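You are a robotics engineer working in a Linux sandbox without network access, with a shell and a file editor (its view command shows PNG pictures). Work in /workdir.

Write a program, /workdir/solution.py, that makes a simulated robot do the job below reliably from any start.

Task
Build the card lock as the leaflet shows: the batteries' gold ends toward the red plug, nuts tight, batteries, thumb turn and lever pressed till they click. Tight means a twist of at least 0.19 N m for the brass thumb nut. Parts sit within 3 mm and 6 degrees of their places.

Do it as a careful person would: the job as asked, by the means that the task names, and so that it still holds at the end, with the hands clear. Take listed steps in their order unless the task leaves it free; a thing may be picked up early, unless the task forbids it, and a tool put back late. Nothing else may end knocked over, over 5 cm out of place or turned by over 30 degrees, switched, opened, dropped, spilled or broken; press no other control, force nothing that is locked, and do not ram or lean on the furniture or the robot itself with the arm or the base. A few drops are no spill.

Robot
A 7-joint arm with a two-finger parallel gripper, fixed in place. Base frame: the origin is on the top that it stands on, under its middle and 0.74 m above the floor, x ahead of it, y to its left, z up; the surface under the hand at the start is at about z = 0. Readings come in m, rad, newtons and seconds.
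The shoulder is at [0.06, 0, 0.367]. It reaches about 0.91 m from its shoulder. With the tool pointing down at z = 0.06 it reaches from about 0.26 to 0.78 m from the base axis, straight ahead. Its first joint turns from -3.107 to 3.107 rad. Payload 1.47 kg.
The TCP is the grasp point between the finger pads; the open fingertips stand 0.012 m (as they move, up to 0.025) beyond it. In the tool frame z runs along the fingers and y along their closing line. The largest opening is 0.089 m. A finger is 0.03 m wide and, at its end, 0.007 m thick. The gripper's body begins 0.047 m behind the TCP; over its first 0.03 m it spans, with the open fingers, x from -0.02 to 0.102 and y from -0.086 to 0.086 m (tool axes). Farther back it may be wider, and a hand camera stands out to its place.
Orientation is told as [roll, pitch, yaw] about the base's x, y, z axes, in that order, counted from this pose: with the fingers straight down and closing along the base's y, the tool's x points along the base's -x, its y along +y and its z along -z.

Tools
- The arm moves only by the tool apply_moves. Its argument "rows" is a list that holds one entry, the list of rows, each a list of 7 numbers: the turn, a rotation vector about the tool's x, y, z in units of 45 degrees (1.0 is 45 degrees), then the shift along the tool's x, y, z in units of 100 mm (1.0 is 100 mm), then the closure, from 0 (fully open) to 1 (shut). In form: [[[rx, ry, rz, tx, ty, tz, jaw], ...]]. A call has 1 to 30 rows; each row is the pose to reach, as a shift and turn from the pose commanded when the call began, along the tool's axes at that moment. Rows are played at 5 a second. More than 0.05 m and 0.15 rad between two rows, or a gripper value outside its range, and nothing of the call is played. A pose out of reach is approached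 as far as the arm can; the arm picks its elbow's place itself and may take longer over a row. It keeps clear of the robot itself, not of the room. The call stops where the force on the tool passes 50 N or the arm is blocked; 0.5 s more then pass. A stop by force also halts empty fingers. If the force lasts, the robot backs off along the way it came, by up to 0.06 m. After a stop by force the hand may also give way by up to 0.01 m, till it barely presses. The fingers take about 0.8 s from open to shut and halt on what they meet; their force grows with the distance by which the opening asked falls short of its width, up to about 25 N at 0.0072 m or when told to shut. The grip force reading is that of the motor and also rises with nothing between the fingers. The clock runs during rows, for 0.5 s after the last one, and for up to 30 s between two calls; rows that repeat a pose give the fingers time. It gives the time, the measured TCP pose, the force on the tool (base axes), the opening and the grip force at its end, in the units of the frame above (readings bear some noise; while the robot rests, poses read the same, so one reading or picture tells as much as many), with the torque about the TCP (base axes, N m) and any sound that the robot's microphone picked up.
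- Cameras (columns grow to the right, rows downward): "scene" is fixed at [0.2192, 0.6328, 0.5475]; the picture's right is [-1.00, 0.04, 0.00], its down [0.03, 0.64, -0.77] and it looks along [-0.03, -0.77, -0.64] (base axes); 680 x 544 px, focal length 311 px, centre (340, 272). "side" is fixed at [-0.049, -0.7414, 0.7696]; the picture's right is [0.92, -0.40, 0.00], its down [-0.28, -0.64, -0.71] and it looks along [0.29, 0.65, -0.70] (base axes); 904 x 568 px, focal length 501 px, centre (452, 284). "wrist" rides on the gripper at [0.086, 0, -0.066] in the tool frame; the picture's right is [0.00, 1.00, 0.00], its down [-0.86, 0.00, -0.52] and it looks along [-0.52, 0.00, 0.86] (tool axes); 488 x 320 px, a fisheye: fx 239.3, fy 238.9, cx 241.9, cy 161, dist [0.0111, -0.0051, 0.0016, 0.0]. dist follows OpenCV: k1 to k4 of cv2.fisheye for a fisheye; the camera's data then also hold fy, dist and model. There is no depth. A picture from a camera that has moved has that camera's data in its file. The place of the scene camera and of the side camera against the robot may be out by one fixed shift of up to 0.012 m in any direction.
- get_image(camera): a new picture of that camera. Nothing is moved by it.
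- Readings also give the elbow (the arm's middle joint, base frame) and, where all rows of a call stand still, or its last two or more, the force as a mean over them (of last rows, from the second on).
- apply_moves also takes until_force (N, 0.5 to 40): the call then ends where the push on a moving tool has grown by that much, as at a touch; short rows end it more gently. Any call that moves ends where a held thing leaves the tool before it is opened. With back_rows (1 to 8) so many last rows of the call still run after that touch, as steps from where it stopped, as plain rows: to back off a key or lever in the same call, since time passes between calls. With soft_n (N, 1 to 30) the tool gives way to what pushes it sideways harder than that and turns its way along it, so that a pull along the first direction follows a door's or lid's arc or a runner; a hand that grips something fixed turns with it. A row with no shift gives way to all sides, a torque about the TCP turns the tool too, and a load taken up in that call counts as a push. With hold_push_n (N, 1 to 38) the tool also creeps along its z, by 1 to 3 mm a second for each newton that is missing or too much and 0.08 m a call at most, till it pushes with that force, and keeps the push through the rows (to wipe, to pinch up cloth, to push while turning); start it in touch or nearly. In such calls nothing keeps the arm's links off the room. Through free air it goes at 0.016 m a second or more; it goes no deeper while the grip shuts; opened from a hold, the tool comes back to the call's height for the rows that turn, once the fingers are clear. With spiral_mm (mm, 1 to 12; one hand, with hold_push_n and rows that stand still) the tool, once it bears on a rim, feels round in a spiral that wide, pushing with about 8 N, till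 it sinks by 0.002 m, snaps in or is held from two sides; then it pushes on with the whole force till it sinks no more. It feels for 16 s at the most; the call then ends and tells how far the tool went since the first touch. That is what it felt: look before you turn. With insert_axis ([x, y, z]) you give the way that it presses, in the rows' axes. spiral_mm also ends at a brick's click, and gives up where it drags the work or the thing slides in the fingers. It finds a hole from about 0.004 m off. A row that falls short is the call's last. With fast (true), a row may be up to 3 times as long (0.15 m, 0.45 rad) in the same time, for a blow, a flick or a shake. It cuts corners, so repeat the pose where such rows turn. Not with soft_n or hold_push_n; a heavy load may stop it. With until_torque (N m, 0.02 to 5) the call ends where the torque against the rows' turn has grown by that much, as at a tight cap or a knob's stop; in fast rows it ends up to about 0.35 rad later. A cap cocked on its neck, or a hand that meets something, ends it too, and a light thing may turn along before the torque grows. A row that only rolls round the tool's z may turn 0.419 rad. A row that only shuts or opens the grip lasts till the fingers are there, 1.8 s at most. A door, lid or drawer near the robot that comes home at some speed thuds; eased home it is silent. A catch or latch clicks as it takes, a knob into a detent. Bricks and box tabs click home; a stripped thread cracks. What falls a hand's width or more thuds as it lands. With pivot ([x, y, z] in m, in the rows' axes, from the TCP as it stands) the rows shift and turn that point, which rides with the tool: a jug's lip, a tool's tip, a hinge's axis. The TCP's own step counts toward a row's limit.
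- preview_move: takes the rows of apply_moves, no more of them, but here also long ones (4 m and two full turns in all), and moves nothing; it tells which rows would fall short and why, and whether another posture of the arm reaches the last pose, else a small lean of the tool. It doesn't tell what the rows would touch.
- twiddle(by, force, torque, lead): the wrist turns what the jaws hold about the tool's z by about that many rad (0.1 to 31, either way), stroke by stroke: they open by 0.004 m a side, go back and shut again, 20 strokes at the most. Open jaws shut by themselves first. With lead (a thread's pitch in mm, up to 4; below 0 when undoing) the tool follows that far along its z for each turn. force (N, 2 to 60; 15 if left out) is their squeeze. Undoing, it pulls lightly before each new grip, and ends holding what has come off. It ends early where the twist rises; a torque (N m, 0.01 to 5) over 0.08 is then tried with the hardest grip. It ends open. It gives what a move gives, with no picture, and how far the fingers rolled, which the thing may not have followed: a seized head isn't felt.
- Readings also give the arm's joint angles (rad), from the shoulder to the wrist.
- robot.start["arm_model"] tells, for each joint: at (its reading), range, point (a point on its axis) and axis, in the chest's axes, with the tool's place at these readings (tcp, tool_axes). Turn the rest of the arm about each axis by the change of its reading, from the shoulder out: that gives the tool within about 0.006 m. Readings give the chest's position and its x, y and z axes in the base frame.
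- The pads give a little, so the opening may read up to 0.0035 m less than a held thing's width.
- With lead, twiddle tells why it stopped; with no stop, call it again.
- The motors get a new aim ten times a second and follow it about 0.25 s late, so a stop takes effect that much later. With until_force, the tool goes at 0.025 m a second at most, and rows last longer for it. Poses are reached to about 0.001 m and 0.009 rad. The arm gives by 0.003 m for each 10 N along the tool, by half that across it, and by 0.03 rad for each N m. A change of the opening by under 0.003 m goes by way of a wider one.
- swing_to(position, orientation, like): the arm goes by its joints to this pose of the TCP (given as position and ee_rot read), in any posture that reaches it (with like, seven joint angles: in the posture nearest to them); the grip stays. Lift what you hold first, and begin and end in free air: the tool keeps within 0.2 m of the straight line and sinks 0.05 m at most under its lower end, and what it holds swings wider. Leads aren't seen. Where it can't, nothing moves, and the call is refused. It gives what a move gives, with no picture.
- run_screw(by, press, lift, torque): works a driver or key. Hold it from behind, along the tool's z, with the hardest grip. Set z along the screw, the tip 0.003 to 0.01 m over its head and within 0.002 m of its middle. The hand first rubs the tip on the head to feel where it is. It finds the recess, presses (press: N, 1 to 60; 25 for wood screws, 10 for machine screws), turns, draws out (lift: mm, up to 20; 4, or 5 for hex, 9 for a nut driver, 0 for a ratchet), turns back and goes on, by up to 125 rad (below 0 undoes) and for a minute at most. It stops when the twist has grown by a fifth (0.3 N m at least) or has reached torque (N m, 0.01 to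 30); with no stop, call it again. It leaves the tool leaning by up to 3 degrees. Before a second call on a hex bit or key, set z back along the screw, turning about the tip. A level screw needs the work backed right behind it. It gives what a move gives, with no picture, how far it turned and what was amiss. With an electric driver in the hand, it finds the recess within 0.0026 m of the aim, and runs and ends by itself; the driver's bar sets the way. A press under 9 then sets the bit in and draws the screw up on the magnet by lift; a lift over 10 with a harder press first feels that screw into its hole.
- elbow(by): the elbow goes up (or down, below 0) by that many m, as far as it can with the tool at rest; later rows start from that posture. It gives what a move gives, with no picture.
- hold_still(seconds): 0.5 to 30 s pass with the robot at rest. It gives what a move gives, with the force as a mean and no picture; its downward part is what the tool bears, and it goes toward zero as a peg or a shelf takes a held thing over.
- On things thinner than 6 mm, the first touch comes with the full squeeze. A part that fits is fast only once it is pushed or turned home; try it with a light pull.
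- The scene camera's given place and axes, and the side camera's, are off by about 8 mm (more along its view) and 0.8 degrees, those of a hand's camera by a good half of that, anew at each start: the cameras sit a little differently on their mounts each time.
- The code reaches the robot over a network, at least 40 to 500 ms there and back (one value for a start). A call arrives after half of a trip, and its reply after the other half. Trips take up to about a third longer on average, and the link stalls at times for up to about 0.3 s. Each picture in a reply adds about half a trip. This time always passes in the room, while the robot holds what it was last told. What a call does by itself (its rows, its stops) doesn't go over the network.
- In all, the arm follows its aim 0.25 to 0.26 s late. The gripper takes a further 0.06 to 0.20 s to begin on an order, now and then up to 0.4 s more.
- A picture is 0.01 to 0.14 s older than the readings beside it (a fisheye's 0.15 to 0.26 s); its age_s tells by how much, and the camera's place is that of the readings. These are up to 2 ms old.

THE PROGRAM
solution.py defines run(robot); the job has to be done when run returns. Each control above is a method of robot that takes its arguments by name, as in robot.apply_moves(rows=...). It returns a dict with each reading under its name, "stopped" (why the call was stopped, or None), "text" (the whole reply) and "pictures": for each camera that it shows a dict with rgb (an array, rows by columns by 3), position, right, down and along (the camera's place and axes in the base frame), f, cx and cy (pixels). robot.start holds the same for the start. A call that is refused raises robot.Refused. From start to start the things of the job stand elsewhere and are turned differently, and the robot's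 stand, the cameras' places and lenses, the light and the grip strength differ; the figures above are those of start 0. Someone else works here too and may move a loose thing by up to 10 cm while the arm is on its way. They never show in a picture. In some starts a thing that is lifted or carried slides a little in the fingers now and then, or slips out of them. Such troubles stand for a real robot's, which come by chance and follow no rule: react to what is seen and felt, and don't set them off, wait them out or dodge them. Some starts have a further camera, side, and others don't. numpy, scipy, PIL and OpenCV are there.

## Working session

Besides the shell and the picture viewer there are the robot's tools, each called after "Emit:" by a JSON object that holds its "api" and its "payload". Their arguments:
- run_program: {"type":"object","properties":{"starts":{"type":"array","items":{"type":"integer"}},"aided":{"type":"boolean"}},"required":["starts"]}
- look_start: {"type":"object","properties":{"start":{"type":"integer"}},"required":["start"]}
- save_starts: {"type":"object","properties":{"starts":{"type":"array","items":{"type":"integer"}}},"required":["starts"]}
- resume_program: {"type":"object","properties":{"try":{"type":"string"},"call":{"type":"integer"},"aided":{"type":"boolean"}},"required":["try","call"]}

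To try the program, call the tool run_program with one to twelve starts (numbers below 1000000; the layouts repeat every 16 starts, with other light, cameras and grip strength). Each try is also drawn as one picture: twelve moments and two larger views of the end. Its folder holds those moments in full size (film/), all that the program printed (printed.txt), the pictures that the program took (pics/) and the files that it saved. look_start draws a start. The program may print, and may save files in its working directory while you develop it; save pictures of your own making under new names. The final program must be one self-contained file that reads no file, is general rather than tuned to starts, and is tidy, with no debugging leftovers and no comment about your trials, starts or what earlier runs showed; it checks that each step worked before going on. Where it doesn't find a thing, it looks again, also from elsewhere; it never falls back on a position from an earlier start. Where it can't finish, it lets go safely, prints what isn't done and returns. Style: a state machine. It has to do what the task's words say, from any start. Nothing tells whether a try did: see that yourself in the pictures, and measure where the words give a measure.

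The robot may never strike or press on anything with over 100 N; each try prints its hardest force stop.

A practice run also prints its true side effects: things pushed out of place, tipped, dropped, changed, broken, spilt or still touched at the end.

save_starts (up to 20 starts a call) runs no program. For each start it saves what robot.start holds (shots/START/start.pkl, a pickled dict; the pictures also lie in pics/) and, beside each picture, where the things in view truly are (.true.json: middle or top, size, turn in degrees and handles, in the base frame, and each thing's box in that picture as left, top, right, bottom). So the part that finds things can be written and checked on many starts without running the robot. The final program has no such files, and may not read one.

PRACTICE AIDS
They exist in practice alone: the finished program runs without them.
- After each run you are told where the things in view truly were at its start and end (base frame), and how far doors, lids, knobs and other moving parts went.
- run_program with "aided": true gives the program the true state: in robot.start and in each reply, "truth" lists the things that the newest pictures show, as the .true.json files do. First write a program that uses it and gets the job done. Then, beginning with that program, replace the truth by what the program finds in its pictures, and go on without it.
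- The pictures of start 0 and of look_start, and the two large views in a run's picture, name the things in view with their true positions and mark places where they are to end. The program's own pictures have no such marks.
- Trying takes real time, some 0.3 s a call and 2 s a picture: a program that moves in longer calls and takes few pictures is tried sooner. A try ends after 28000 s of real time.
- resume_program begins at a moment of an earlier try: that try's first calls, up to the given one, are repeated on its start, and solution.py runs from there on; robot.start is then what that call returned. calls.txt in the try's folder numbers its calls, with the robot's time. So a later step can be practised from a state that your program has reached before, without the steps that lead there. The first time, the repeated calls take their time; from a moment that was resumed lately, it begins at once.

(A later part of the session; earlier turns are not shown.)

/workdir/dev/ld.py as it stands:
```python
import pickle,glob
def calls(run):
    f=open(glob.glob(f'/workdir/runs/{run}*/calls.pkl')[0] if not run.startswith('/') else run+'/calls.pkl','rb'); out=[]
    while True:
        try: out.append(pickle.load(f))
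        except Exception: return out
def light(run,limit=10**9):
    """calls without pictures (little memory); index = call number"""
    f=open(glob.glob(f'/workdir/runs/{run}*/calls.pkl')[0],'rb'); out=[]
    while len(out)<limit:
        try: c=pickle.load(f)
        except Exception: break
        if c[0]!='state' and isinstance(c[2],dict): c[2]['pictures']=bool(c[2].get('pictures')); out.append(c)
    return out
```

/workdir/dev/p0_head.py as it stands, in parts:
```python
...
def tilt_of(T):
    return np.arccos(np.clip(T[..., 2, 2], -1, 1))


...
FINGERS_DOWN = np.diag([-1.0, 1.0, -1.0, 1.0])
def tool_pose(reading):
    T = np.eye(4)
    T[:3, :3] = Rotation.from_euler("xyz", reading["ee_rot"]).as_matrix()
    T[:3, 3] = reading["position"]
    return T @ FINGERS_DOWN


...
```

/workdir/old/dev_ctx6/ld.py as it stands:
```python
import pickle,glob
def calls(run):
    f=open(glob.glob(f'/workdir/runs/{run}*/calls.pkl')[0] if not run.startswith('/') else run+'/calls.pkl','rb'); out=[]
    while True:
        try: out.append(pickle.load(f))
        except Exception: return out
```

```bash
cd /workdir; grep -c EXC runs/039_*/log.txt; grep -n "shove\|SETBACK\|pinch" runs/039_start178/log.txt | cut -c1-200 | tail -30
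```

```text
runs/039_start160/log.txt:0
runs/039_start161/log.txt:0
runs/039_start163/log.txt:0
runs/039_start165/log.txt:0
runs/039_start166/log.txt:0
runs/039_start167/log.txt:0
runs/039_start168/log.txt:0
runs/039_start169/log.txt:0
runs/039_start171/log.txt:0
runs/039_start172/log.txt:0
runs/039_start173/log.txt:0
runs/039_start178/log.txt:0
105:    pinch w17 cost 1.8 lean [38. 38.] lands 0.0
108:    pinch w17 cost 1.8 lean [38. 38.] lands 0.0
131:    pinch w14 cost 1.2 lean [8. 8.] lands 0.0
134:    pinch w14 cost 1.2 lean [8. 8.] lands 0.0
222:  SETBACK no way to the battery
229:  SETBACK a pose was out of reach
```

```bash
cd /workdir; cat dev/p5_job.py
```

```text
# ---------------------------------------------------------------- the job

HOVER = 0.014
NUT_TORQUE = 0.28
MOST_SETBACKS, MOST_STATES = 16, 400  # for one step
LOW_THINGS = box(0, 0, 4000, 4000, -100, 25)  # what may lie on the table unseen
TAPS = [(radius * np.cos(angle), radius * np.sin(angle), 0) for radius, count in ((0, 1), (0.0012, 6), (0.0024, 11))
        for angle in np.arange(count) * 2 * PI / count]


class Job:
    """The state machine. Each state is a method that returns the next one; a Setback leads to `recover`."""

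    def __init__(self, robot):
        self.arm, self.camera, self.scene = Arm(robot), Camera(robot.start), Scene()
        self.rng, self.todo, self.flaws = np.random.default_rng(0), list(STEPS), []
        self.unseen = self.focus = None  # the spots of the table that are still to be looked at, and where to begin
        self.views = []  # the first views of the room
        self.before, self.datum = [], None  # postures with their views of the lock after the last step; the lock in them
        self.has_overview = False
        self.begin_step()

    def begin_step(self):
        self.shunned, self.entry = [], None  # postures that didn't work, and the one last gone to
        self.source = self.part = self.grasp = self.purpose = None  # what is fetched, how and what for
        self.held = self.target = self.above = None  # the part's pose in the hand, its seat and the posture over that
        self.trim = np.zeros(3)  # how far the hand's idea of the seat is out
        self.is_astray, self.stray = False, None  # whether the part has left its place, and how it was found lying
        self.clues, self.followed = [], []  # where it may be, and where it has been looked for closely
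        self.evidence, self.expected = [], []  # views of the lock since it was lost, and its pose if it was put down
        self.states = self.setbacks = self.sweeps = self.hunts = self.tries = self.regrips = 0

    def run(self):
        state = self.find_lock
        while state:
            self.states += 1
            if state != self.finish and (self.states > MOST_STATES or self.setbacks > MOST_SETBACKS):
                state = self.finish
            try:
                state = state()
            except (Setback, self.arm.robot.Refused, ValueError, IndexError) as setback:
                print("Setback:", setback)
                self.setbacks += 1
                self.shunned += [self.entry] * (isinstance(setback, OutOfReach) and self.entry is not None)
                state = None if state == self.finish else self.recover
        undone = self.flaws + [f"{step.kind.name} not fitted" for step in self.todo]
        print("Not done: " + ", ".join(undone) if undone else "The lock is built.")

    @property
    def step(self):
        return self.todo[0]

    # ------------------------------------------------------------ getting about and looking

    def space(self):
        balls = hand_balls(self.arm.width)
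        if self.held is not None:
            balls = np.vstack([balls, part_balls(self.part.kind, inverse(self.held))])
        return Space(balls, self.scene.obstacles() + [LOW_THINGS], self.shunned)

    def travel(self, goal):
        """Goes to the posture by a clear route; tells whether it got there."""
        self.entry = goal
        for attempt in range(5):
            space, higher = self.space(), shifted(self.arm.aim, UP * 0.04)
            if attempt in (2, 4) and clearance(balls_at(higher, space.balls), STAND + space.solids) > 0.01:
                self.arm.move(higher, until_force=6.0)
            way = space.route(self.arm.q, goal)
            if way is None:
                break
            refused = next((q for q in way if not self.arm.sweep(q)), None)
            if refused is None:
                return True
            self.shunned.append(refused)
        self.shunned.append(goal)
        return False

    def view(self):
        return View(self.camera, self.arm.picture(), self.arm.at, self.arm.width)

    def look_at(self, point, distance, yaws=None, leans=(0.3, 0.1, 0.5, -0.1, -0.4, 0.8)):
        """A view with the point near its middle, or None if there is no such place for the hand."""
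        space, best = self.space(), (np.inf, None)
        screens = [solid for solid in self.scene.covers() if solid.distance(point) > 0.015]
        ahead = carry(self.camera.mount, np.array([0, -0.13, 0.99]) * distance)
        yaws = azimuth_of(point) + PI + np.arange(-3, 5) * PI / 4 if yaws is None else yaws
        for (rank, lean), yaw in itertools.product(enumerate(leans), yaws):
            T = flat(0, 0, 0, yaw) @ pose(turn=(0, lean, 0)) @ FINGERS_DOWN
            T = shifted(T, point - T[:3, :3] @ ahead)
            if (0.2 * rank < best[0] and clearance(balls_at(T, space.balls), space.solids) > 0.02
                    and not hidden(point[None], (T @ self.camera.mount)[:3, 3], screens, -0.008)[0]):
                q, cost = space.posture(T, self.arm.q, 0.1, 0.025)
                best = (cost + 0.2 * rank, q) if cost + 0.2 * rank < best[0] else best
        return self.view() if best[1] is not None and self.travel(best[1]) else None

    def open_spots(self):
        return self.unseen[np.array([self.scene.on_table(spot) for spot in self.unseen], bool)]

    def look_further(self):
        """A view of the part of the table that is next to be looked at, or None when nothing is left."""
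        self.arm.open_to(WIDEST)
        while True:
            spots = self.open_spots()
            if not len(spots):
                return None
            point = spots[((norm(spots[:, None] - spots) < 0.15) @ np.exp(-norm(spots - self.focus) / 0.2)).argmax()]
            self.unseen = self.unseen[norm(self.unseen - point) > 0.05]
            view = self.look_at(point, 0.32)
            if view:
                return view

    def look_at_lock(self):
        """Views of the lock from the same places as before: rows of the posture, the new view and the earlier one."""
        self.arm.open_to(WIDEST)
        rows = sorted(self.before, key=lambda row: norm(row[0] - self.arm.q))
        return [(q, self.view(), earlier) for q, earlier in rows if self.travel(q)]

    def tick_off(self, view):
        spots = self.unseen
        self.unseen = spots[~(view.shows(view.project(spots)) & ~hidden(spots, view.eye, self.scene.covers(), 0.003)
                              & (norm(spots - view.eye) < min(0.48, 1.45 * view.eye[2])))]

    def observe(self, view):
        self.scene.observe(view)
        self.tick_off(view)

    def suspect(self, point, radius):
        """Something has changed round this point, so it has to be looked at again."""
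        spots = spots_in_reach()
        self.focus = point * [1, 1, 0]
        self.unseen = np.unique(np.vstack([self.unseen, spots[norm(spots - self.focus) < radius]]), axis=0)

    # ------------------------------------------------------------ states: getting to know the room

    def find_lock(self):
        arm, scene = self.arm, self.scene
        arm.open_to(WIDEST)
        arm.rise(max(0, 0.32 - arm.aim[2, 3]), step=0.04, rest=0)
        self.views = []
        for azimuth, radius in ((-0.6, 0.3), (0.6, 0.3), (0, 0.3), (-1.3, 0.35), (1.3, 0.35), (-0.5, 0.45), (0.5, 0.45)):
            point = carry(flat(*SHOULDER[:2], 0, azimuth), (radius, 0, 0)) + self.rng.normal(0, 0.02 * bool(self.setbacks), 3)
            view = self.look_at(point, 0.42, [azimuth + PI], [0.2])
            self.views += [view] * (view is not None)
            if len(self.views) > 1:
                self.camera.table_tone = table_tone(self.views)
                for view in self.views:
                    scene.map_table(view)
                    scene.find_base(view)
                if scene.base:
                    scene.find_leaflet(self.views)
                    return self.calibrate
        raise Setback("the lock base wasn't found")

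    def calibrate(self):
        """Looks at the base from several sides, and fits its pose and the camera's place on the hand together."""
        scene, near, given = self.scene, [], self.camera.mount
        for x, yaw in ((0.1, 0), (0.1, PI / 2), (0.1, PI), (-0.1, PI), (-0.1, PI / 2), (-0.1, 0)):
            yaws = yaw_of(scene.facing) + yaw + np.array([0, 0.4, -0.4])
            view = self.look_at(carry(scene.facing, (x, 0, 0.047)), 0.19, yaws, [0, 0.2, -0.2])
            near += [view] * (view is not None)
        self.views += near
        fit = fit_base_and_mount(scene.base.T, near, self.views)
        if fit.match < 0.78:
            scene.base, self.camera.mount = None, given
            raise Setback("the lock base doesn't match its pictures")
        scene.base.T, scene.table = fit.T, scene.table[:0]
        scene.find_leaflet(self.views)
        self.unseen, self.focus = spots_in_reach(), fit.T[:3, 3]
        for view in self.views:
            scene.map_table(view)
        for view in self.views:
            self.observe(view)
        return self.record

    def record(self):
        """Takes the first views of the lock against which each step is checked."""
        scene = self.scene
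        yaws = yaw_of(scene.facing) + np.array([-2, -1.57, -1.14, 1.14, 1.57, 2])
        for x, leans in ((-0.09, [0.4, 0.2]), (0.0, [-0.1, 0.8, 0.1]), (0.09, [0.4, 0.2]))[len(self.before):]:
            view = self.look_at(carry(scene.facing, (x, 0, 0.05)), 0.24, yaws, leans)
            self.before += [(self.arm.q, view)] * (view is not None)
        if len(self.before) < 2:
            raise Setback("the lock can't be viewed")
        self.datum = refine(BASE.looks, scene.base.T, [view for _, view in self.before], ON_SEAT, (3, 2, 1.5, 1.5)).T
        return self.survey

    def survey(self):
        """Looks closely at what is in doubt, and where it hasn't looked yet, until the parts needed are known."""
        scene = self.scene
        needed = [source_kind(step) for step in self.todo[:1 if self.has_overview else None]]
        missing = [kind for kind in needed if sum(thing.is_sure for thing in scene.of_kind(kind)) < needed.count(kind)]
        if not missing:
            self.has_overview, self.sweeps = True, 0
            return self.choose
        doubtful = [thing for kind in missing for thing in scene.of_kind(kind) if not thing.is_sure and thing.visits < 2]
        if doubtful:
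            doubtful[0].visits, doubtful[0].grade = doubtful[0].visits + 1, min(doubtful[0].grade, 2.0)
            self.arm.open_to(WIDEST)
            view = self.look_at(doubtful[0].T[:3, 3] + 0.01 * UP, 0.27 - 0.04 * doubtful[0].visits)
        else:
            view = self.look_further()
        if view:
            self.observe(view)
        return self.survey if view or doubtful else self.start_afresh

    def start_afresh(self):
        """The table has been looked over in vain: forgets what may be mistaken, and looks once more."""
        if self.has_overview:
            self.sweeps += 1
            self.scene.things = [thing for thing in self.scene.things if thing.is_sure and (thing.kind.radius > 0.05 or self.sweeps != 2)]
            self.suspect(self.focus, 2.0)
        self.has_overview = True
        return self.survey if self.sweeps < 3 else self.begin_hunt

    # ------------------------------------------------------------ states: fetching a part

    def part_at(self, thing):
        if thing is self.stray:
            return thing
        if thing.kind is BLOCK:
            return Thing(SPINDLE, thing.T @ flat(0, 0, 0.004))
        lifted = any(solid.distance(thing.T[:3, 3]) < 0 for tray in self.scene.of_kind(TRAY) for solid in tray.hull()[:1])
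        return Thing(thing.kind, flat(*thing.T[:2, 3], 0.004 * lifted, yaw_of(thing.T)))

    def seat_for(self, hold, width):
        """The cheapest of the step's seats for a part held like this: its cost, its pose and the posture above it."""
        step, solids, best = self.step, self.scene.obstacles(), (np.inf, None, None)
        for seat in seats_of(step, self.scene.base.T):
            T = seat @ hold
            lowest = shifted(T, UP * (0.011 if step.kind is BATTERY else step.rest))
            q, cost = way_in(lowest, shifted(T, UP * (step.rise + HOVER)), width + 0.006, solids, self.shunned,
                             None if self.held is None else self.arm.q)
            best = (cost, seat, q) if cost < best[0] else best
        return best

    def way_to(self, thing, grasp, near=None):
        T = self.part_at(thing).T @ grasp.hold
        solids = self.scene.obstacles(thing) + placed(BLOCK.hull[:1], thing.T) * (thing.kind is BLOCK)
        return way_in(T, backed_off(T), grasp.opening, solids, self.shunned, near)

    def exact_plans(self, thing):
        """The grasps with which the thing can be both taken and fitted."""
        for grasp in exact_grasps(self.step.kind) * bool(tilt_of(thing.T) < 0.01):
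            if self.way_to(thing, grasp)[0] is not None:
                seat_cost, seat, above = self.seat_for(grasp.hold, grasp.width)
                if seat is not None:
                    entry, cost = self.way_to(thing, grasp, above)
                    if entry is not None:
                        yield Plan(grasp.cost + cost + seat_cost - thing.trust, thing, grasp, entry)

    def rough_plans(self, thing):
        """The grasps with which the thing can at least be taken."""
        part, others = self.part_at(thing), self.scene.obstacles(thing)
        for grasp in pinches(part, others, self.rng):
            if clearance(balls_at(part.T @ grasp.hold, finger_balls(grasp.width)), others) > 0.0005:
                entry, cost = self.way_to(thing, grasp)
                if entry is not None:
                    yield Plan(grasp.cost + cost, thing, grasp, entry)

    def shove_plans(self, thing):
        """The ways to shove a thing out of a place where it can't be taken; the fingers may brush past other things."""
        part = self.part_at(thing)
        others = [Solid(solid.T, solid.half - 0.002, solid.is_round) for solid in self.scene.obstacles(thing)]
        for grasp in shoves(part, others, self.rng) if thing.kind is not BLOCK else []:
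            entry, cost = way_in(part.T @ grasp.hold, backed_off(part.T @ grasp.hold), 0, others, self.shunned)
            if entry is not None:
                yield Plan(grasp.cost + cost, thing, grasp, entry)

    def sources(self):
        return [self.stray] if self.stray else [thing for thing in self.scene.of_kind(source_kind(self.step)) if thing.is_sure]

    def choose(self):
        """Picks the part and the grasp for the next step, and goes there."""
        scene, things = self.scene, self.sources()
        for plans_for, self.purpose in ((self.exact_plans, self.bring), (self.rough_plans, self.set_down),
                                        (self.shove_plans, self.shove)):
            plans = [plan for thing in things for plan in itertools.islice(plans_for(thing), 60)]
            if plans:
                _, self.source, self.grasp, entry = min(plans, key=lambda plan: plan.cost)
< truncated lines 282-374 >
                    yield T

    def set_down(self):
        """Puts the part on a free place, as upright as it can, where it can be taken properly."""
        arm, solids, ways = self.arm, self.scene.obstacles(), []
        for place in itertools.islice(self.free_places(), 400):
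            T = place @ self.grasp.hold
            entry, cost = way_in(T, shifted(backed_off(T, 0.045), UP * 0.02), self.grasp.opening, solids, self.shunned, arm.q)
            ways += [(cost, entry, T)] * (entry is not None)
            if len(ways) > 20:
                break
        _, entry, T = min(ways, key=lambda way: way[0], default=(0, None, None))
        if entry is None or not self.travel(entry):
            raise Setback(f"no way to put the {self.part.kind.name} down")
        if arm.move(shifted(T, UP * 0.005), 0.005, until_force=4.0):
            arm.push(arm.corrected(shifted(T, -UP * 0.001)), 3.0)
        self.expected = [self.part.kind.settled(arm.at @ self.held)]
        self.let_go(self.grasp.opening)
        return self.seek_at(carry(self.expected[0], self.part.kind.middle))

    def let_go(self, width):
        self.arm.open_to(max(self.arm.width, width))
        self.held = None
        self.arm.call("hold_still", seconds=1.0)
        self.arm.retreat(0.05)

    # ------------------------------------------------------------ states: fitting a part

    def bring(self):
        _, self.target, self.above = self.seat_for(inverse(self.held), self.grasp.width)
        if self.above is None:
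            raise Setback(f"the {self.step.kind.name} can't be fitted as it is held")
        return self.align if self.travel(self.above) else self.bring

    def align(self):
        """Measures how far the part has slid down in the fingers; small differences are left to the sense of touch."""
        kind, view = self.part.kind, self.view()
        if self.arm.width < self.grasp.width - 0.005:
            raise Setback(f"the {kind.name} is no longer in the fingers")
        slack = (0.002 if kind is COVER else 0.0005, 0.0003, 0.002, 0, 0.04 * (kind is COVER), 0.1 * (kind is CAM))
        fits = {slide: refine(placed(kind.looks, self.held), view.tool @ flat(0, 0, slide), [view], slack, (4, 3, 2, 1.5))
                for slide in (0, 0.003, 0.006, 0.009)}
        fit = fits[max(fits, key=lambda slide: fits[slide].match - 10 * slide)]
        change = np.r_[(inverse(view.tool) @ fit.T)[:3, 3], turn_of(inverse(view.tool) @ fit.T)]
        change *= abs(change) > np.maximum(3 * fit.spread, (0.0012, 1, 0.0015, 1, 0.05, 0.01))
        if fit.match > 0.45 and fit.spread[2] < 0.001:
            self.held = pose((*change[:2], max(change[2], 0)), change[3:]) @ self.held
        return self.lower

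    def height_left(self):
        return (self.arm.at @ self.held)[2, 3] - self.target[2, 3] - self.step.rest

    def lower(self):
        arm, T = self.arm, self.target @ inverse(self.held)
        for above in (0.006, 0.002):
            if not arm.move(arm.corrected(shifted(T, UP * (self.step.rise + above))), 0.003, until_force=5.0):
                break
        return self.insert

    def insert(self):
        """Pushes the part lightly onto its seat; if it stands on a rim, taps round for the hole."""
        arm, step = self.arm, self.step
        for count, tap in enumerate(TAPS):
            T = shifted(self.target @ inverse(self.held), np.array(tap) * (1 + 0.4 * self.tries) + self.trim)
            if count:
                height = UP * (self.height_left() + step.rest + 0.002)
                arm.rise(0.002, rest=0)
                arm.move(arm.corrected(shifted(T, height)), 0.002, until_force=4.0)
            arm.push(arm.corrected(shifted(T, UP * (step.rest - 0.007))), 4.5)
            if self.height_left() < 0.004:
                return self.tighten if step.fastening == "thread" else self.centre if step.leeway else self.release
        self.tries += 1
        arm.must_move(shifted(self.target @ inverse(self.held), UP * (step.rise + HOVER)), step=0.005)
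        if self.tries > 1:
            raise Setback(f"the {step.kind.name} doesn't go on")
        return self.align

    def centre(self):
        """Holds a part that has play just clear of its seat, and brings it to the middle by the arm's readings."""
        arm, pin = self.arm, pin_of(self.step)
        wanted = shifted(self.target, self.trim + UP * (self.height_left() + 0.001))
        T = wanted @ inverse(self.held)
        for tolerance in np.arange(0.0002, 0.001, 0.00003):
            arm.must_move(T)
            miss = carry(wanted, pin) - carry(arm.at @ self.held, pin)
            if norm(miss[:2]) < tolerance or norm(arm.force[:2]) > 5:
                break
            T = shifted(T, 0.6 * miss * (1, 1, 0))
        return self.release

    def tighten(self):
        """Screws the nut down in bouts; each begins with the fingertips well clear of the cover."""
        arm = self.arm
        for _ in range(5):
            if arm.screw(NUT_TORQUE):
                return self.release
            arm.rise(self.target[2, 3] + 0.0075 + fingertip(self.grasp.width) - arm.aim[2, 3], step=0.002)
        self.let_go(self.grasp.opening)
        raise Setback("the nut doesn't get tight")

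    def release(self):
        arm = self.arm
        if self.step.fastening == "push":
            arm.push(shifted(arm.aim, -UP * 0.012), 18.0, 0.001)
        self.part.T = shifted(arm.at @ self.held, -UP * self.height_left()) if self.step.leeway else self.target
        self.let_go(self.grasp.width + 0.008)
        return self.press if self.step.fastening == "press" else self.verify

    def press(self):
        """Presses the part home with the shut fingertips."""
        arm, kind = self.arm, self.step.kind
        T = self.target @ flat(0, 0, kind.height + fingertip(0), yaw_of(self.grasp.hold @ FINGERS_DOWN)) @ FINGERS_DOWN
        arm.open_to(0)
        for _ in range(2):
            if not arm.has_clicked:
                arm.must_move(shifted(T, UP * 0.025))
                arm.push(arm.corrected(shifted(T, -UP * 0.012)), 3.0)
                arm.push(shifted(arm.aim, -UP * 0.018), 30.0, 0.001)
        arm.must_move(shifted(T, UP * 0.045))
        return self.verify

    def measure_seat(self, rows):
        """How surely the views show the part on its seat, and how far off it lies there."""
        step, scene = self.step, self.scene
        seat, is_cover = self.datum @ step.seat, step.kind is COVER
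        fit = refine(step.kind.looks[:2] if is_cover else step.kind.looks, seat, [view for _, view, _ in rows],
                     np.add(ON_SEAT, (0, 0, 0.001 * (not is_cover), 0, 0, 0)), (4, 3, 2, 1.5, 1.5),
                     placed(BASE.looks[4:], self.datum) * bool(step.seat[2, 3] < 0.07))
        evidence = [Evidence(step.kind, view, scene, earlier) for _, view, earlier in rows]
        guess = Locator(step.kind, seat[:3, 3], evidence, scene.hulls(), self.rng).weigh(fit.T, fit)
        return guess.certainty, carry(fit.T, pin_of(step)) - carry(seat, pin_of(step))

    def verify(self):
        """Looks at the lock: the part has to be on its seat, centred if it has play, and to have clicked if it should."""
        step, rows = self.step, self.look_at_lock()
        if len(rows) < 2:
            raise Setback("the lock can't be viewed")
        certainty, miss = self.measure_seat(rows)
        if certainty < (0.6 if step.kind is BATTERY else 0.4) or (abs(miss) > (0.0035, 0.0035, 0.0022)).any():
            raise Setback(f"the {step.kind.name} isn't on its seat")
        flaw = ("off centre" if step.leeway and norm(miss[:2]) > step.leeway + 0.00004 * self.regrips else
                "not clicked" if step.fastening in ("press", "push") and not self.arm.has_clicked else None)
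        if flaw and self.regrips < (7 if step.leeway else 3):
            if step.leeway:
                self.adjust_trim(miss)
            return self.regrip
        self.flaws += [f"{step.kind.name} {flaw}"] * bool(flaw)
        self.before = [(q, view) for q, view, _ in rows]
        self.scene.fitted.append(Thing(step.kind, self.target))
        self.todo.pop(0)
        self.begin_step()
        return self.survey if self.todo else self.finish

    def adjust_trim(self, miss):
        """Learns from a part that lies off its seat; less so along the closing line, where each grip centres it anew."""
        pin, across = pin_of(self.step), (self.target @ self.grasp.hold)[:3, 1]
        change = (carry(self.part.T, pin) - carry(self.target, pin) - miss).clip(-0.003, 0.003) * (1, 1, 0) - self.trim
        self.trim += 0.9 * change - 0.45 * (change @ across) * across

    def regrip(self):
        """Takes hold of the part again where it lies on its seat."""
        self.regrips += 1
        self.arm.open_to(self.grasp.width + 0.008)
        if not self.travel(self.above):
            raise Setback(f"no way to the {self.step.kind.name}")
        if self.step.fastening == "press":
            return self.press
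        T = self.part.T @ self.grasp.hold
        self.arm.must_move(self.arm.corrected(backed_off(T, 0.025)), step=0.008, until_force=6.0)
        self.reach(T)
        self.grip()
        return self.insert

    # ------------------------------------------------------------ states: finding a part that is lost

    def note_clues(self, evidence):
        """Keeps the patches in a view that could be the part."""
        size = self.step.kind.shell.areas.sum() / 4
        for area, middle, _ in sorted(evidence.clues(), key=lambda clue: abs(np.log(clue[0] / size))):
            if (0.1 < area / size < 5 and self.scene.on_table(middle, 0.005)
                    and all(norm((middle - clue)[:2]) > 0.025 for clue in self.clues)):
                self.clues.append(middle)

    def begin_hunt(self):
        """Looks for what has changed on and round the lock."""
        self.is_astray, self.stray, self.clues, self.expected = True, None, [], []
        self.evidence = [Evidence(self.step.kind, view, self.scene, earlier) for _, view, earlier in self.look_at_lock()]
        for evidence in self.evidence:
            self.note_clues(evidence)
        if self.above is not None and not self.clues:
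            self.clues.append(carry(self.target, self.step.kind.middle))
        return self.hunt

    def hunt(self):
        """Follows up the clues and looks for more, outward from where the part was lost: first near, then everywhere."""
        self.clues = sorted((clue for clue in self.clues if sum(norm((clue - spot)[:2]) < 0.025 for spot in self.followed) < 3),
                            key=lambda clue: norm((clue - self.focus)[:2]))
        if self.clues and norm((self.clues[0] - self.focus)[:2]) < norm(self.open_spots() - self.focus).min(initial=2) + 0.1:
            return self.inspect
        view = self.look_further()
        if view:
            self.tick_off(view)
            self.note_clues(Evidence(self.step.kind, view, self.scene))
        if view or self.clues:
            return self.hunt
        self.hunts, self.followed = self.hunts + 1, []
        if self.hunts > 1:
            self.scene.things = [thing for thing in self.scene.things if thing.trust >= SURE and thing.kind is not self.step.kind]
        self.suspect(self.focus, 2.0)
        return self.finish if self.hunts > 2 else self.choose if self.sources() else self.begin_hunt

    def inspect(self):
        """Looks at a clue closely from three sides, and makes out whether it is the part and how that lies."""
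        scene, kind, point = self.scene, self.step.kind, self.clues.pop(0)
        self.arm.open_to(WIDEST)
        views = (self.look_at(point, distance + 0.5 * kind.radius, azimuth_of(point) + yaw + np.array([0, 0.5, -0.5]),
                              [0.1, 0.3, -0.15, 0.55, 0.9])
                 for distance in (0.175, 0.24, 0.32) for yaw in (1.05, PI, -1.05, 0, -2.1, 2.1))
        evidence = [Evidence(kind, view, scene) for view in itertools.islice(filter(None, views), 3)]
        evidence += self.evidence * any(thing.hull()[0].distance(point) < 0.05 for thing in [scene.base] + scene.of_kind(COVER))
        self.followed.append(point)
        if len(evidence) < 2:
            return self.hunt
        seats = [shifted(self.target, UP * height) for height in {0, self.step.rest}] if self.above is not None else []
        guess = Locator(kind, point, evidence, scene.hulls(), self.rng).best(seats, self.expected)
        self.expected = []
        self.followed += [point] * int(guess.certainty < 0.5) * 2
        if guess.certainty - 0.3 * max(guess.doubt, 0) < 0.55:
            return self.hunt
        T = flat(*guess.T[:3, 3], yaw_of(guess.T)) if tilt_of(guess.T) < 0.07 else guess.T
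        if seats and tilt_of(T) < 0.01 and is_near(kind, T, self.target) and T[2, 3] < self.target[2, 3] + self.step.rise + 0.003:
            self.part.T = flat(*T[:3, 3], yaw_of(self.target))
            return self.regrip
        if tilt_of(T) < 0.01 and T[2, 3] < 0.002 and kind is not SPINDLE:
            self.is_astray, found = False, Thing(kind, flat(*T[:2, 3], 0, yaw_of(T)), 3.0, SURE + 0.2)
            found.area = kind.shell.areas.sum() / 4
            scene.things = [thing for thing in scene.things if not overlap(thing, found)] + [found]
        else:
            self.stray = Thing(kind, T)
        return self.choose

    # ------------------------------------------------------------ states: setbacks and the end

    def is_holding(self):
        return self.held is not None and self.arm.jaw == 1 and abs(self.arm.width / self.grasp.width - 1) < 0.4

    def recover(self):
        """Gets clear. A part that is still held is put down; one that was lost is looked for."""
        arm, self.shunned = self.arm, self.shunned[-8:]
        if self.datum is None:
            return self.find_lock if self.unseen is None else self.record
        if self.is_holding():
            return self.set_down
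        place = arm.at[:3, 3] if self.held is None else (arm.at[:3, 3] + self.focus) / 2
        self.suspect(place, 0.15 + norm(place - arm.at[:3, 3]))
        self.held, self.focus = None, arm.at[:3, 3] * (1, 1, 0)
        if self.source in self.scene.things:
            self.source.grade = self.source.visits = 0
        arm.open_to(max(arm.width + 0.006, self.grasp.opening if self.grasp else 0))
        if arm.at[2, 3] < 0.16:
            arm.retreat(0.05)
        return self.begin_hunt if self.is_astray else self.survey

    def finish(self):
        """Lets go of what is held, on a free place or else on what lies below, and lifts the hand clear."""
        arm = self.arm
        for put_down in (self.set_down, lambda: arm.push(shifted(arm.aim, -UP * arm.aim[2, 3]), 3.0, 0.003)):
            with suppress(Setback, arm.robot.Refused):
                if self.is_holding():
                    put_down()
        arm.open_to(arm.width + 0.006)
        arm.retreat(0.04)


def run(robot):
    Job(robot).run()
```

```bash
cd /workdir; sed -n 280,376p dev/p5_job.py
```

```text
            if plans:
                _, self.source, self.grasp, entry = min(plans, key=lambda plan: plan.cost)
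                self.arm.open_to(self.grasp.opening)
                if not self.travel(entry):
                    raise Setback(f"no way to the {self.step.kind.name}")
                return self.approach
        for thing in scene.things:
            if any(norm((thing.T - other.T)[:2, 3]) < 0.15 for other in things):
                thing.grade = thing.visits = 0
        raise Setback(f"no grasp for the {self.step.kind.name}")

    def measure_source(self):
        """Looks at the part to be taken once more; tells whether it still lies about where the grasp was planned."""
        kind, planned, grade = self.source.kind, self.part_at(self.source).T, self.source.grade
        self.source.grade = 0
        self.observe(self.view())
        self.source.grade = self.source.grade or grade
        for thing in self.scene.of_kind(kind):
            if is_near(kind, thing.T, planned):
                self.source, thing.T = thing, nearest_twin(kind, thing.T, planned)
                return True
        self.suspect(planned[:3, 3], 0.13)
        return False

    def approach(self):
        """Measures the part from close by, twice on the way down, and follows it if it has moved a little."""
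        arm, entry = self.arm, self.arm.aim
        for distance in (0.025, 0.004):
            if self.source is not self.stray and not self.measure_source():
                arm.must_move(entry, rest=0)
                return self.survey
            self.part = self.part_at(self.source)
            T = self.part.T @ self.grasp.hold
            if distance > 0.01:
                arm.must_move(backed_off(T, distance + 0.02), rest=0)
                arm.must_move(backed_off(T, distance), step=0.01, until_force=6.0)
        self.reach(T)
        return self.shove if self.purpose == self.shove else self.take

    def reach(self, T):
        """The last of the way to a grasp."""
        self.arm.must_move(self.arm.corrected(backed_off(T, 0.004)), step=0.004, until_force=6.0)
        self.arm.move(self.arm.corrected(T), step=0.002, until_force=4.0)

    def grip(self, slack=0.003):
        arm, part = self.arm, self.part
        held, arm.has_clicked = inverse(arm.at) @ part.T, False
        arm.open_to(0)
        if arm.width < 0.003 or not -0.0015 - slack < arm.width - self.grasp.width < slack:
            raise Setback(f"the fingers closed to {arm.width / MM:.0f} mm on the {part.kind.name}")
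        self.held = centred(part.kind, held, self.grasp)

    def forget_source(self):
        self.scene.things = [thing for thing in self.scene.things if thing is not self.source or thing.kind is BLOCK]
        self.focus, self.is_astray, self.stray = self.part.T[:3, 3], True, None
        self.tries, self.hunts, self.followed = 0, 0, []

    def take(self):
        arm = self.arm
        self.grip(0.003 if self.purpose == self.bring else 0.004 + 0.25 * self.grasp.width)
        self.forget_source()
        arm.must_move(shifted(backed_off(arm.aim, 0.016), UP * 0.004), step=0.005, rest=0)
        arm.must_move(backed_off(arm.aim, BACK_OFF - 0.02))
        return self.purpose

    def shove(self):
        """Slides the part along the table with the shut fingertips."""
        arm, start, path = self.arm, self.arm.at[:3, 3], self.grasp.landing[:3, 3]
        self.forget_source()
        with suppress(OutOfReach):
            arm.move(shifted(arm.aim, path), 0.005, until_force=8.0)
        place = carry(self.part.T, self.part.kind.middle) + arm.at[:3, 3] - start
        arm.move(shifted(arm.aim, -0.008 * unit(path)), 0.004, rest=0)
        arm.retreat(BACK_OFF)
        return self.seek_at(place)

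    def seek_at(self, place):
        """The part has been left about here; how it has come to lie is yet to be seen."""
        self.suspect(place, 0.2)
        self.clues, self.evidence = [place], []
        return self.hunt

    def free_places(self):
        """Poses for the held part on open table in easy reach, the near ones first."""
        kind, scene, spots = self.part.kind, self.scene, spots_in_reach()
        reach = norm((spots - SHOULDER)[:, :2])
        spots = spots[(reach > 0.27) & (reach < 0.6)]
        unknown = norm(spots[:, None] - self.unseen).min(1, initial=1) < 0.03
        outline, solids = part_balls(kind, np.eye(4)), scene.obstacles() + STAND
        margin = max(0.045 - 0.006 * self.setbacks, 0.015)
        for spot in spots[np.argsort(norm(spots - self.arm.at[:3, 3]) + 0.1 * self.rng.random(len(spots)) + unknown)]:
            for yaw in self.rng.permutation(8) * PI / 4:
                T = flat(*spot[:2], 0, yaw) @ self.grasp.landing
                balls = balls_at(T, outline)
                if clearance(balls, solids) > margin and all(scene.on_table(ball, 2 * margin) for ball in balls):
                    yield T
```

```bash
cd /workdir; sed -n 195,260p runs/039_start178/log.txt | cut -c1-200; cat dev/t90.py
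```

```text
    #438 t761 z133.4 F[-0.  1.  0.] w0.0  
#438 verify battery t761 r1145
    seat 0.83 [-0.36  0.95 -0.11] click True
#448 survey battery t775 r1163
#448 choose battery t775 r1163
#450 approach battery t781 r1168
#458 take battery t791 r1182
#461 bring battery t795 r1188
#465 align battery t803 r1202
    inhand [ 0.4 -0.1  2.5] tilt 150
#467 lower battery t804 r1206
#469 insert battery t807 r1211
    #470 t810 z85.6 F[ 0. -0. -1.] w13.9 d[0.7 0.7 4.9] r[ 0.  2. -1.] TOUCH 
#470 release battery t810 r1217
    #471 t811 z85.5 F[ 0. -0.  0.] w22.2 d[ 0.8 -0.3  4.8] r[ 0.  2. -1.]  
    #472 t813 z85.5 F[ 2. -0.  0.] w22.2  
    #473 t816 z135.3 F[ 0.  1. -1.] w22.2  
#473 press battery t816 r1223
    #474 t817 z135.3 F[-1.  0.  0.] w0.0  
    #475 t818 z113.4 F[ 0. -0.  0.] w0.0  
    #476 t822 z93.7 F[ 0. -0.  0.] w0.0 TOUCH 
    #477 t825 z88.8 F[-1. -1.  4.] w0.0 TOUCH {'heard': 'snap'}
    #478 t826 z134.4 F[ 1. -0.  0.] w0.0  
#478 verify battery t826 r1237
    seat 0.87 [ 0.74 -0.73  0.3 ] click True
#490 survey battery t844 r1257
#490 choose battery t844 r1257
  SETBACK no way to the battery
#503 recover battery t903 r1390
#505 survey battery t907 r1392
#512 survey battery t920 r1415
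#512 choose battery t920 r1415
#515 approach battery t956 r1549
    #523 t964 z35.7 F[ 1. -1.  0.] w0.0  {'out of reach, approached as far as the arm can': "row 2 (row 2: the arm would meet the robot's body; short by 0.003 m and 0.0 rad)"}
  SETBACK a pose was out of reach
#523 recover battery t964 r1562
#525 survey battery t968 r1565
#531 survey battery t977 r1576
#535 survey battery t982 r1582
#538 survey battery t984 r1586
#542 survey battery t990 r1593
#546 survey battery t996 r1599
#549 survey battery t999 r1604
#553 survey battery t1007 r1615
#556 survey battery t1010 r1620
#561 survey battery t1019 r1628
#564 survey battery t1032 r1652
#568 survey battery t1038 r1657
#572 survey battery t1044 r1663
#576 survey battery t1063 r1697
#579 survey battery t1068 r1704
#582 survey battery t1072 r1709
#585 survey battery t1076 r1714
#590 survey battery t1084 r1723
#593 survey battery t1088 r1729
#597 survey battery t1094 r1737
#600 survey battery t1098 r1743
#604 survey battery t1105 r1750
#607 survey battery t1128 r1793
#610 survey battery t1132 r1798
#610 start_afresh battery t1132 r1798
#610 survey battery t1132 r1798
#613 survey battery t1138 r1805
#616 survey battery t1141 r1810
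#620 survey battery t1147 r1816
#624 survey battery t1152 r1822
exec(open('/workdir/dev/p0_head.py').read()); exec(open('/workdir/dev/ld.py').read())
import sys
np.set_printoptions(precision=1,suppress=True,linewidth=200)
run,name=sys.argv[1:3]; C=light(run)
for lo,hi in zip(*[iter(map(int,sys.argv[3:]))]*2):
    for n in range(lo,hi+1):
        nm,kw,r,tag,_=C[n]
        if 'position' not in r: continue
        T=tool_pose(r); tr=[t for t in r.get('truth') or [] if name in t['name']]; t=min(tr,key=lambda t:norm(T[:3,3]-t['centre']),default=None)
        print(n,tag[0],nm[:5],T[:3,3]*1e3,'lean',np.degrees(tilt_of(T@FINGERS_DOWN)).round(),'w',round(r['grip_width']*1e3,1),np.array(r['ft_force']),t and (t['tilt'],np.array(t['foot_top_z'])*1e3,T[:3,:3].T@(t['centre']-T[:3,3])*1e3),r.get('heard',''))
    print()
```

```bash
cd /workdir/dev; timeout 250 python3 - <<'E'
exec(open('/workdir/dev/p0_head.py').read()); exec(open('/workdir/dev/ld.py').read())
np.set_printoptions(precision=1,suppress=True,linewidth=200)
C=light('039_start178')
last=None
for n,(nm,kw,r,tag,_) in enumerate(C):
    if 'position' not in r: continue
    tr=[t for t in r.get('truth') or [] if 'battery' in t['name'] and t['centre'][0]<0.19 and abs(t['centre'][1])<.12]
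    s=[(t['name'],np.round(np.array(t['centre'])*1e3).tolist(),t.get('turn')) for t in tr]
    if (s and s!=last) or 488<=n<=526:
        T=tool_pose(r)
        print(n,tag[0],nm[:6],round(r['time']),T[:3,3]*1e3,'lean',np.degrees(tilt_of(T@FINGERS_DOWN)).round(),'w',round(r['grip_width']*1e3),np.array(r['ft_force']),s,r.get('stopped'))
    if s: last=s
E
```

```text
Traceback (most recent call last):
  File "<stdin>", line 11, in <module>
IndexError: string index out of range
```

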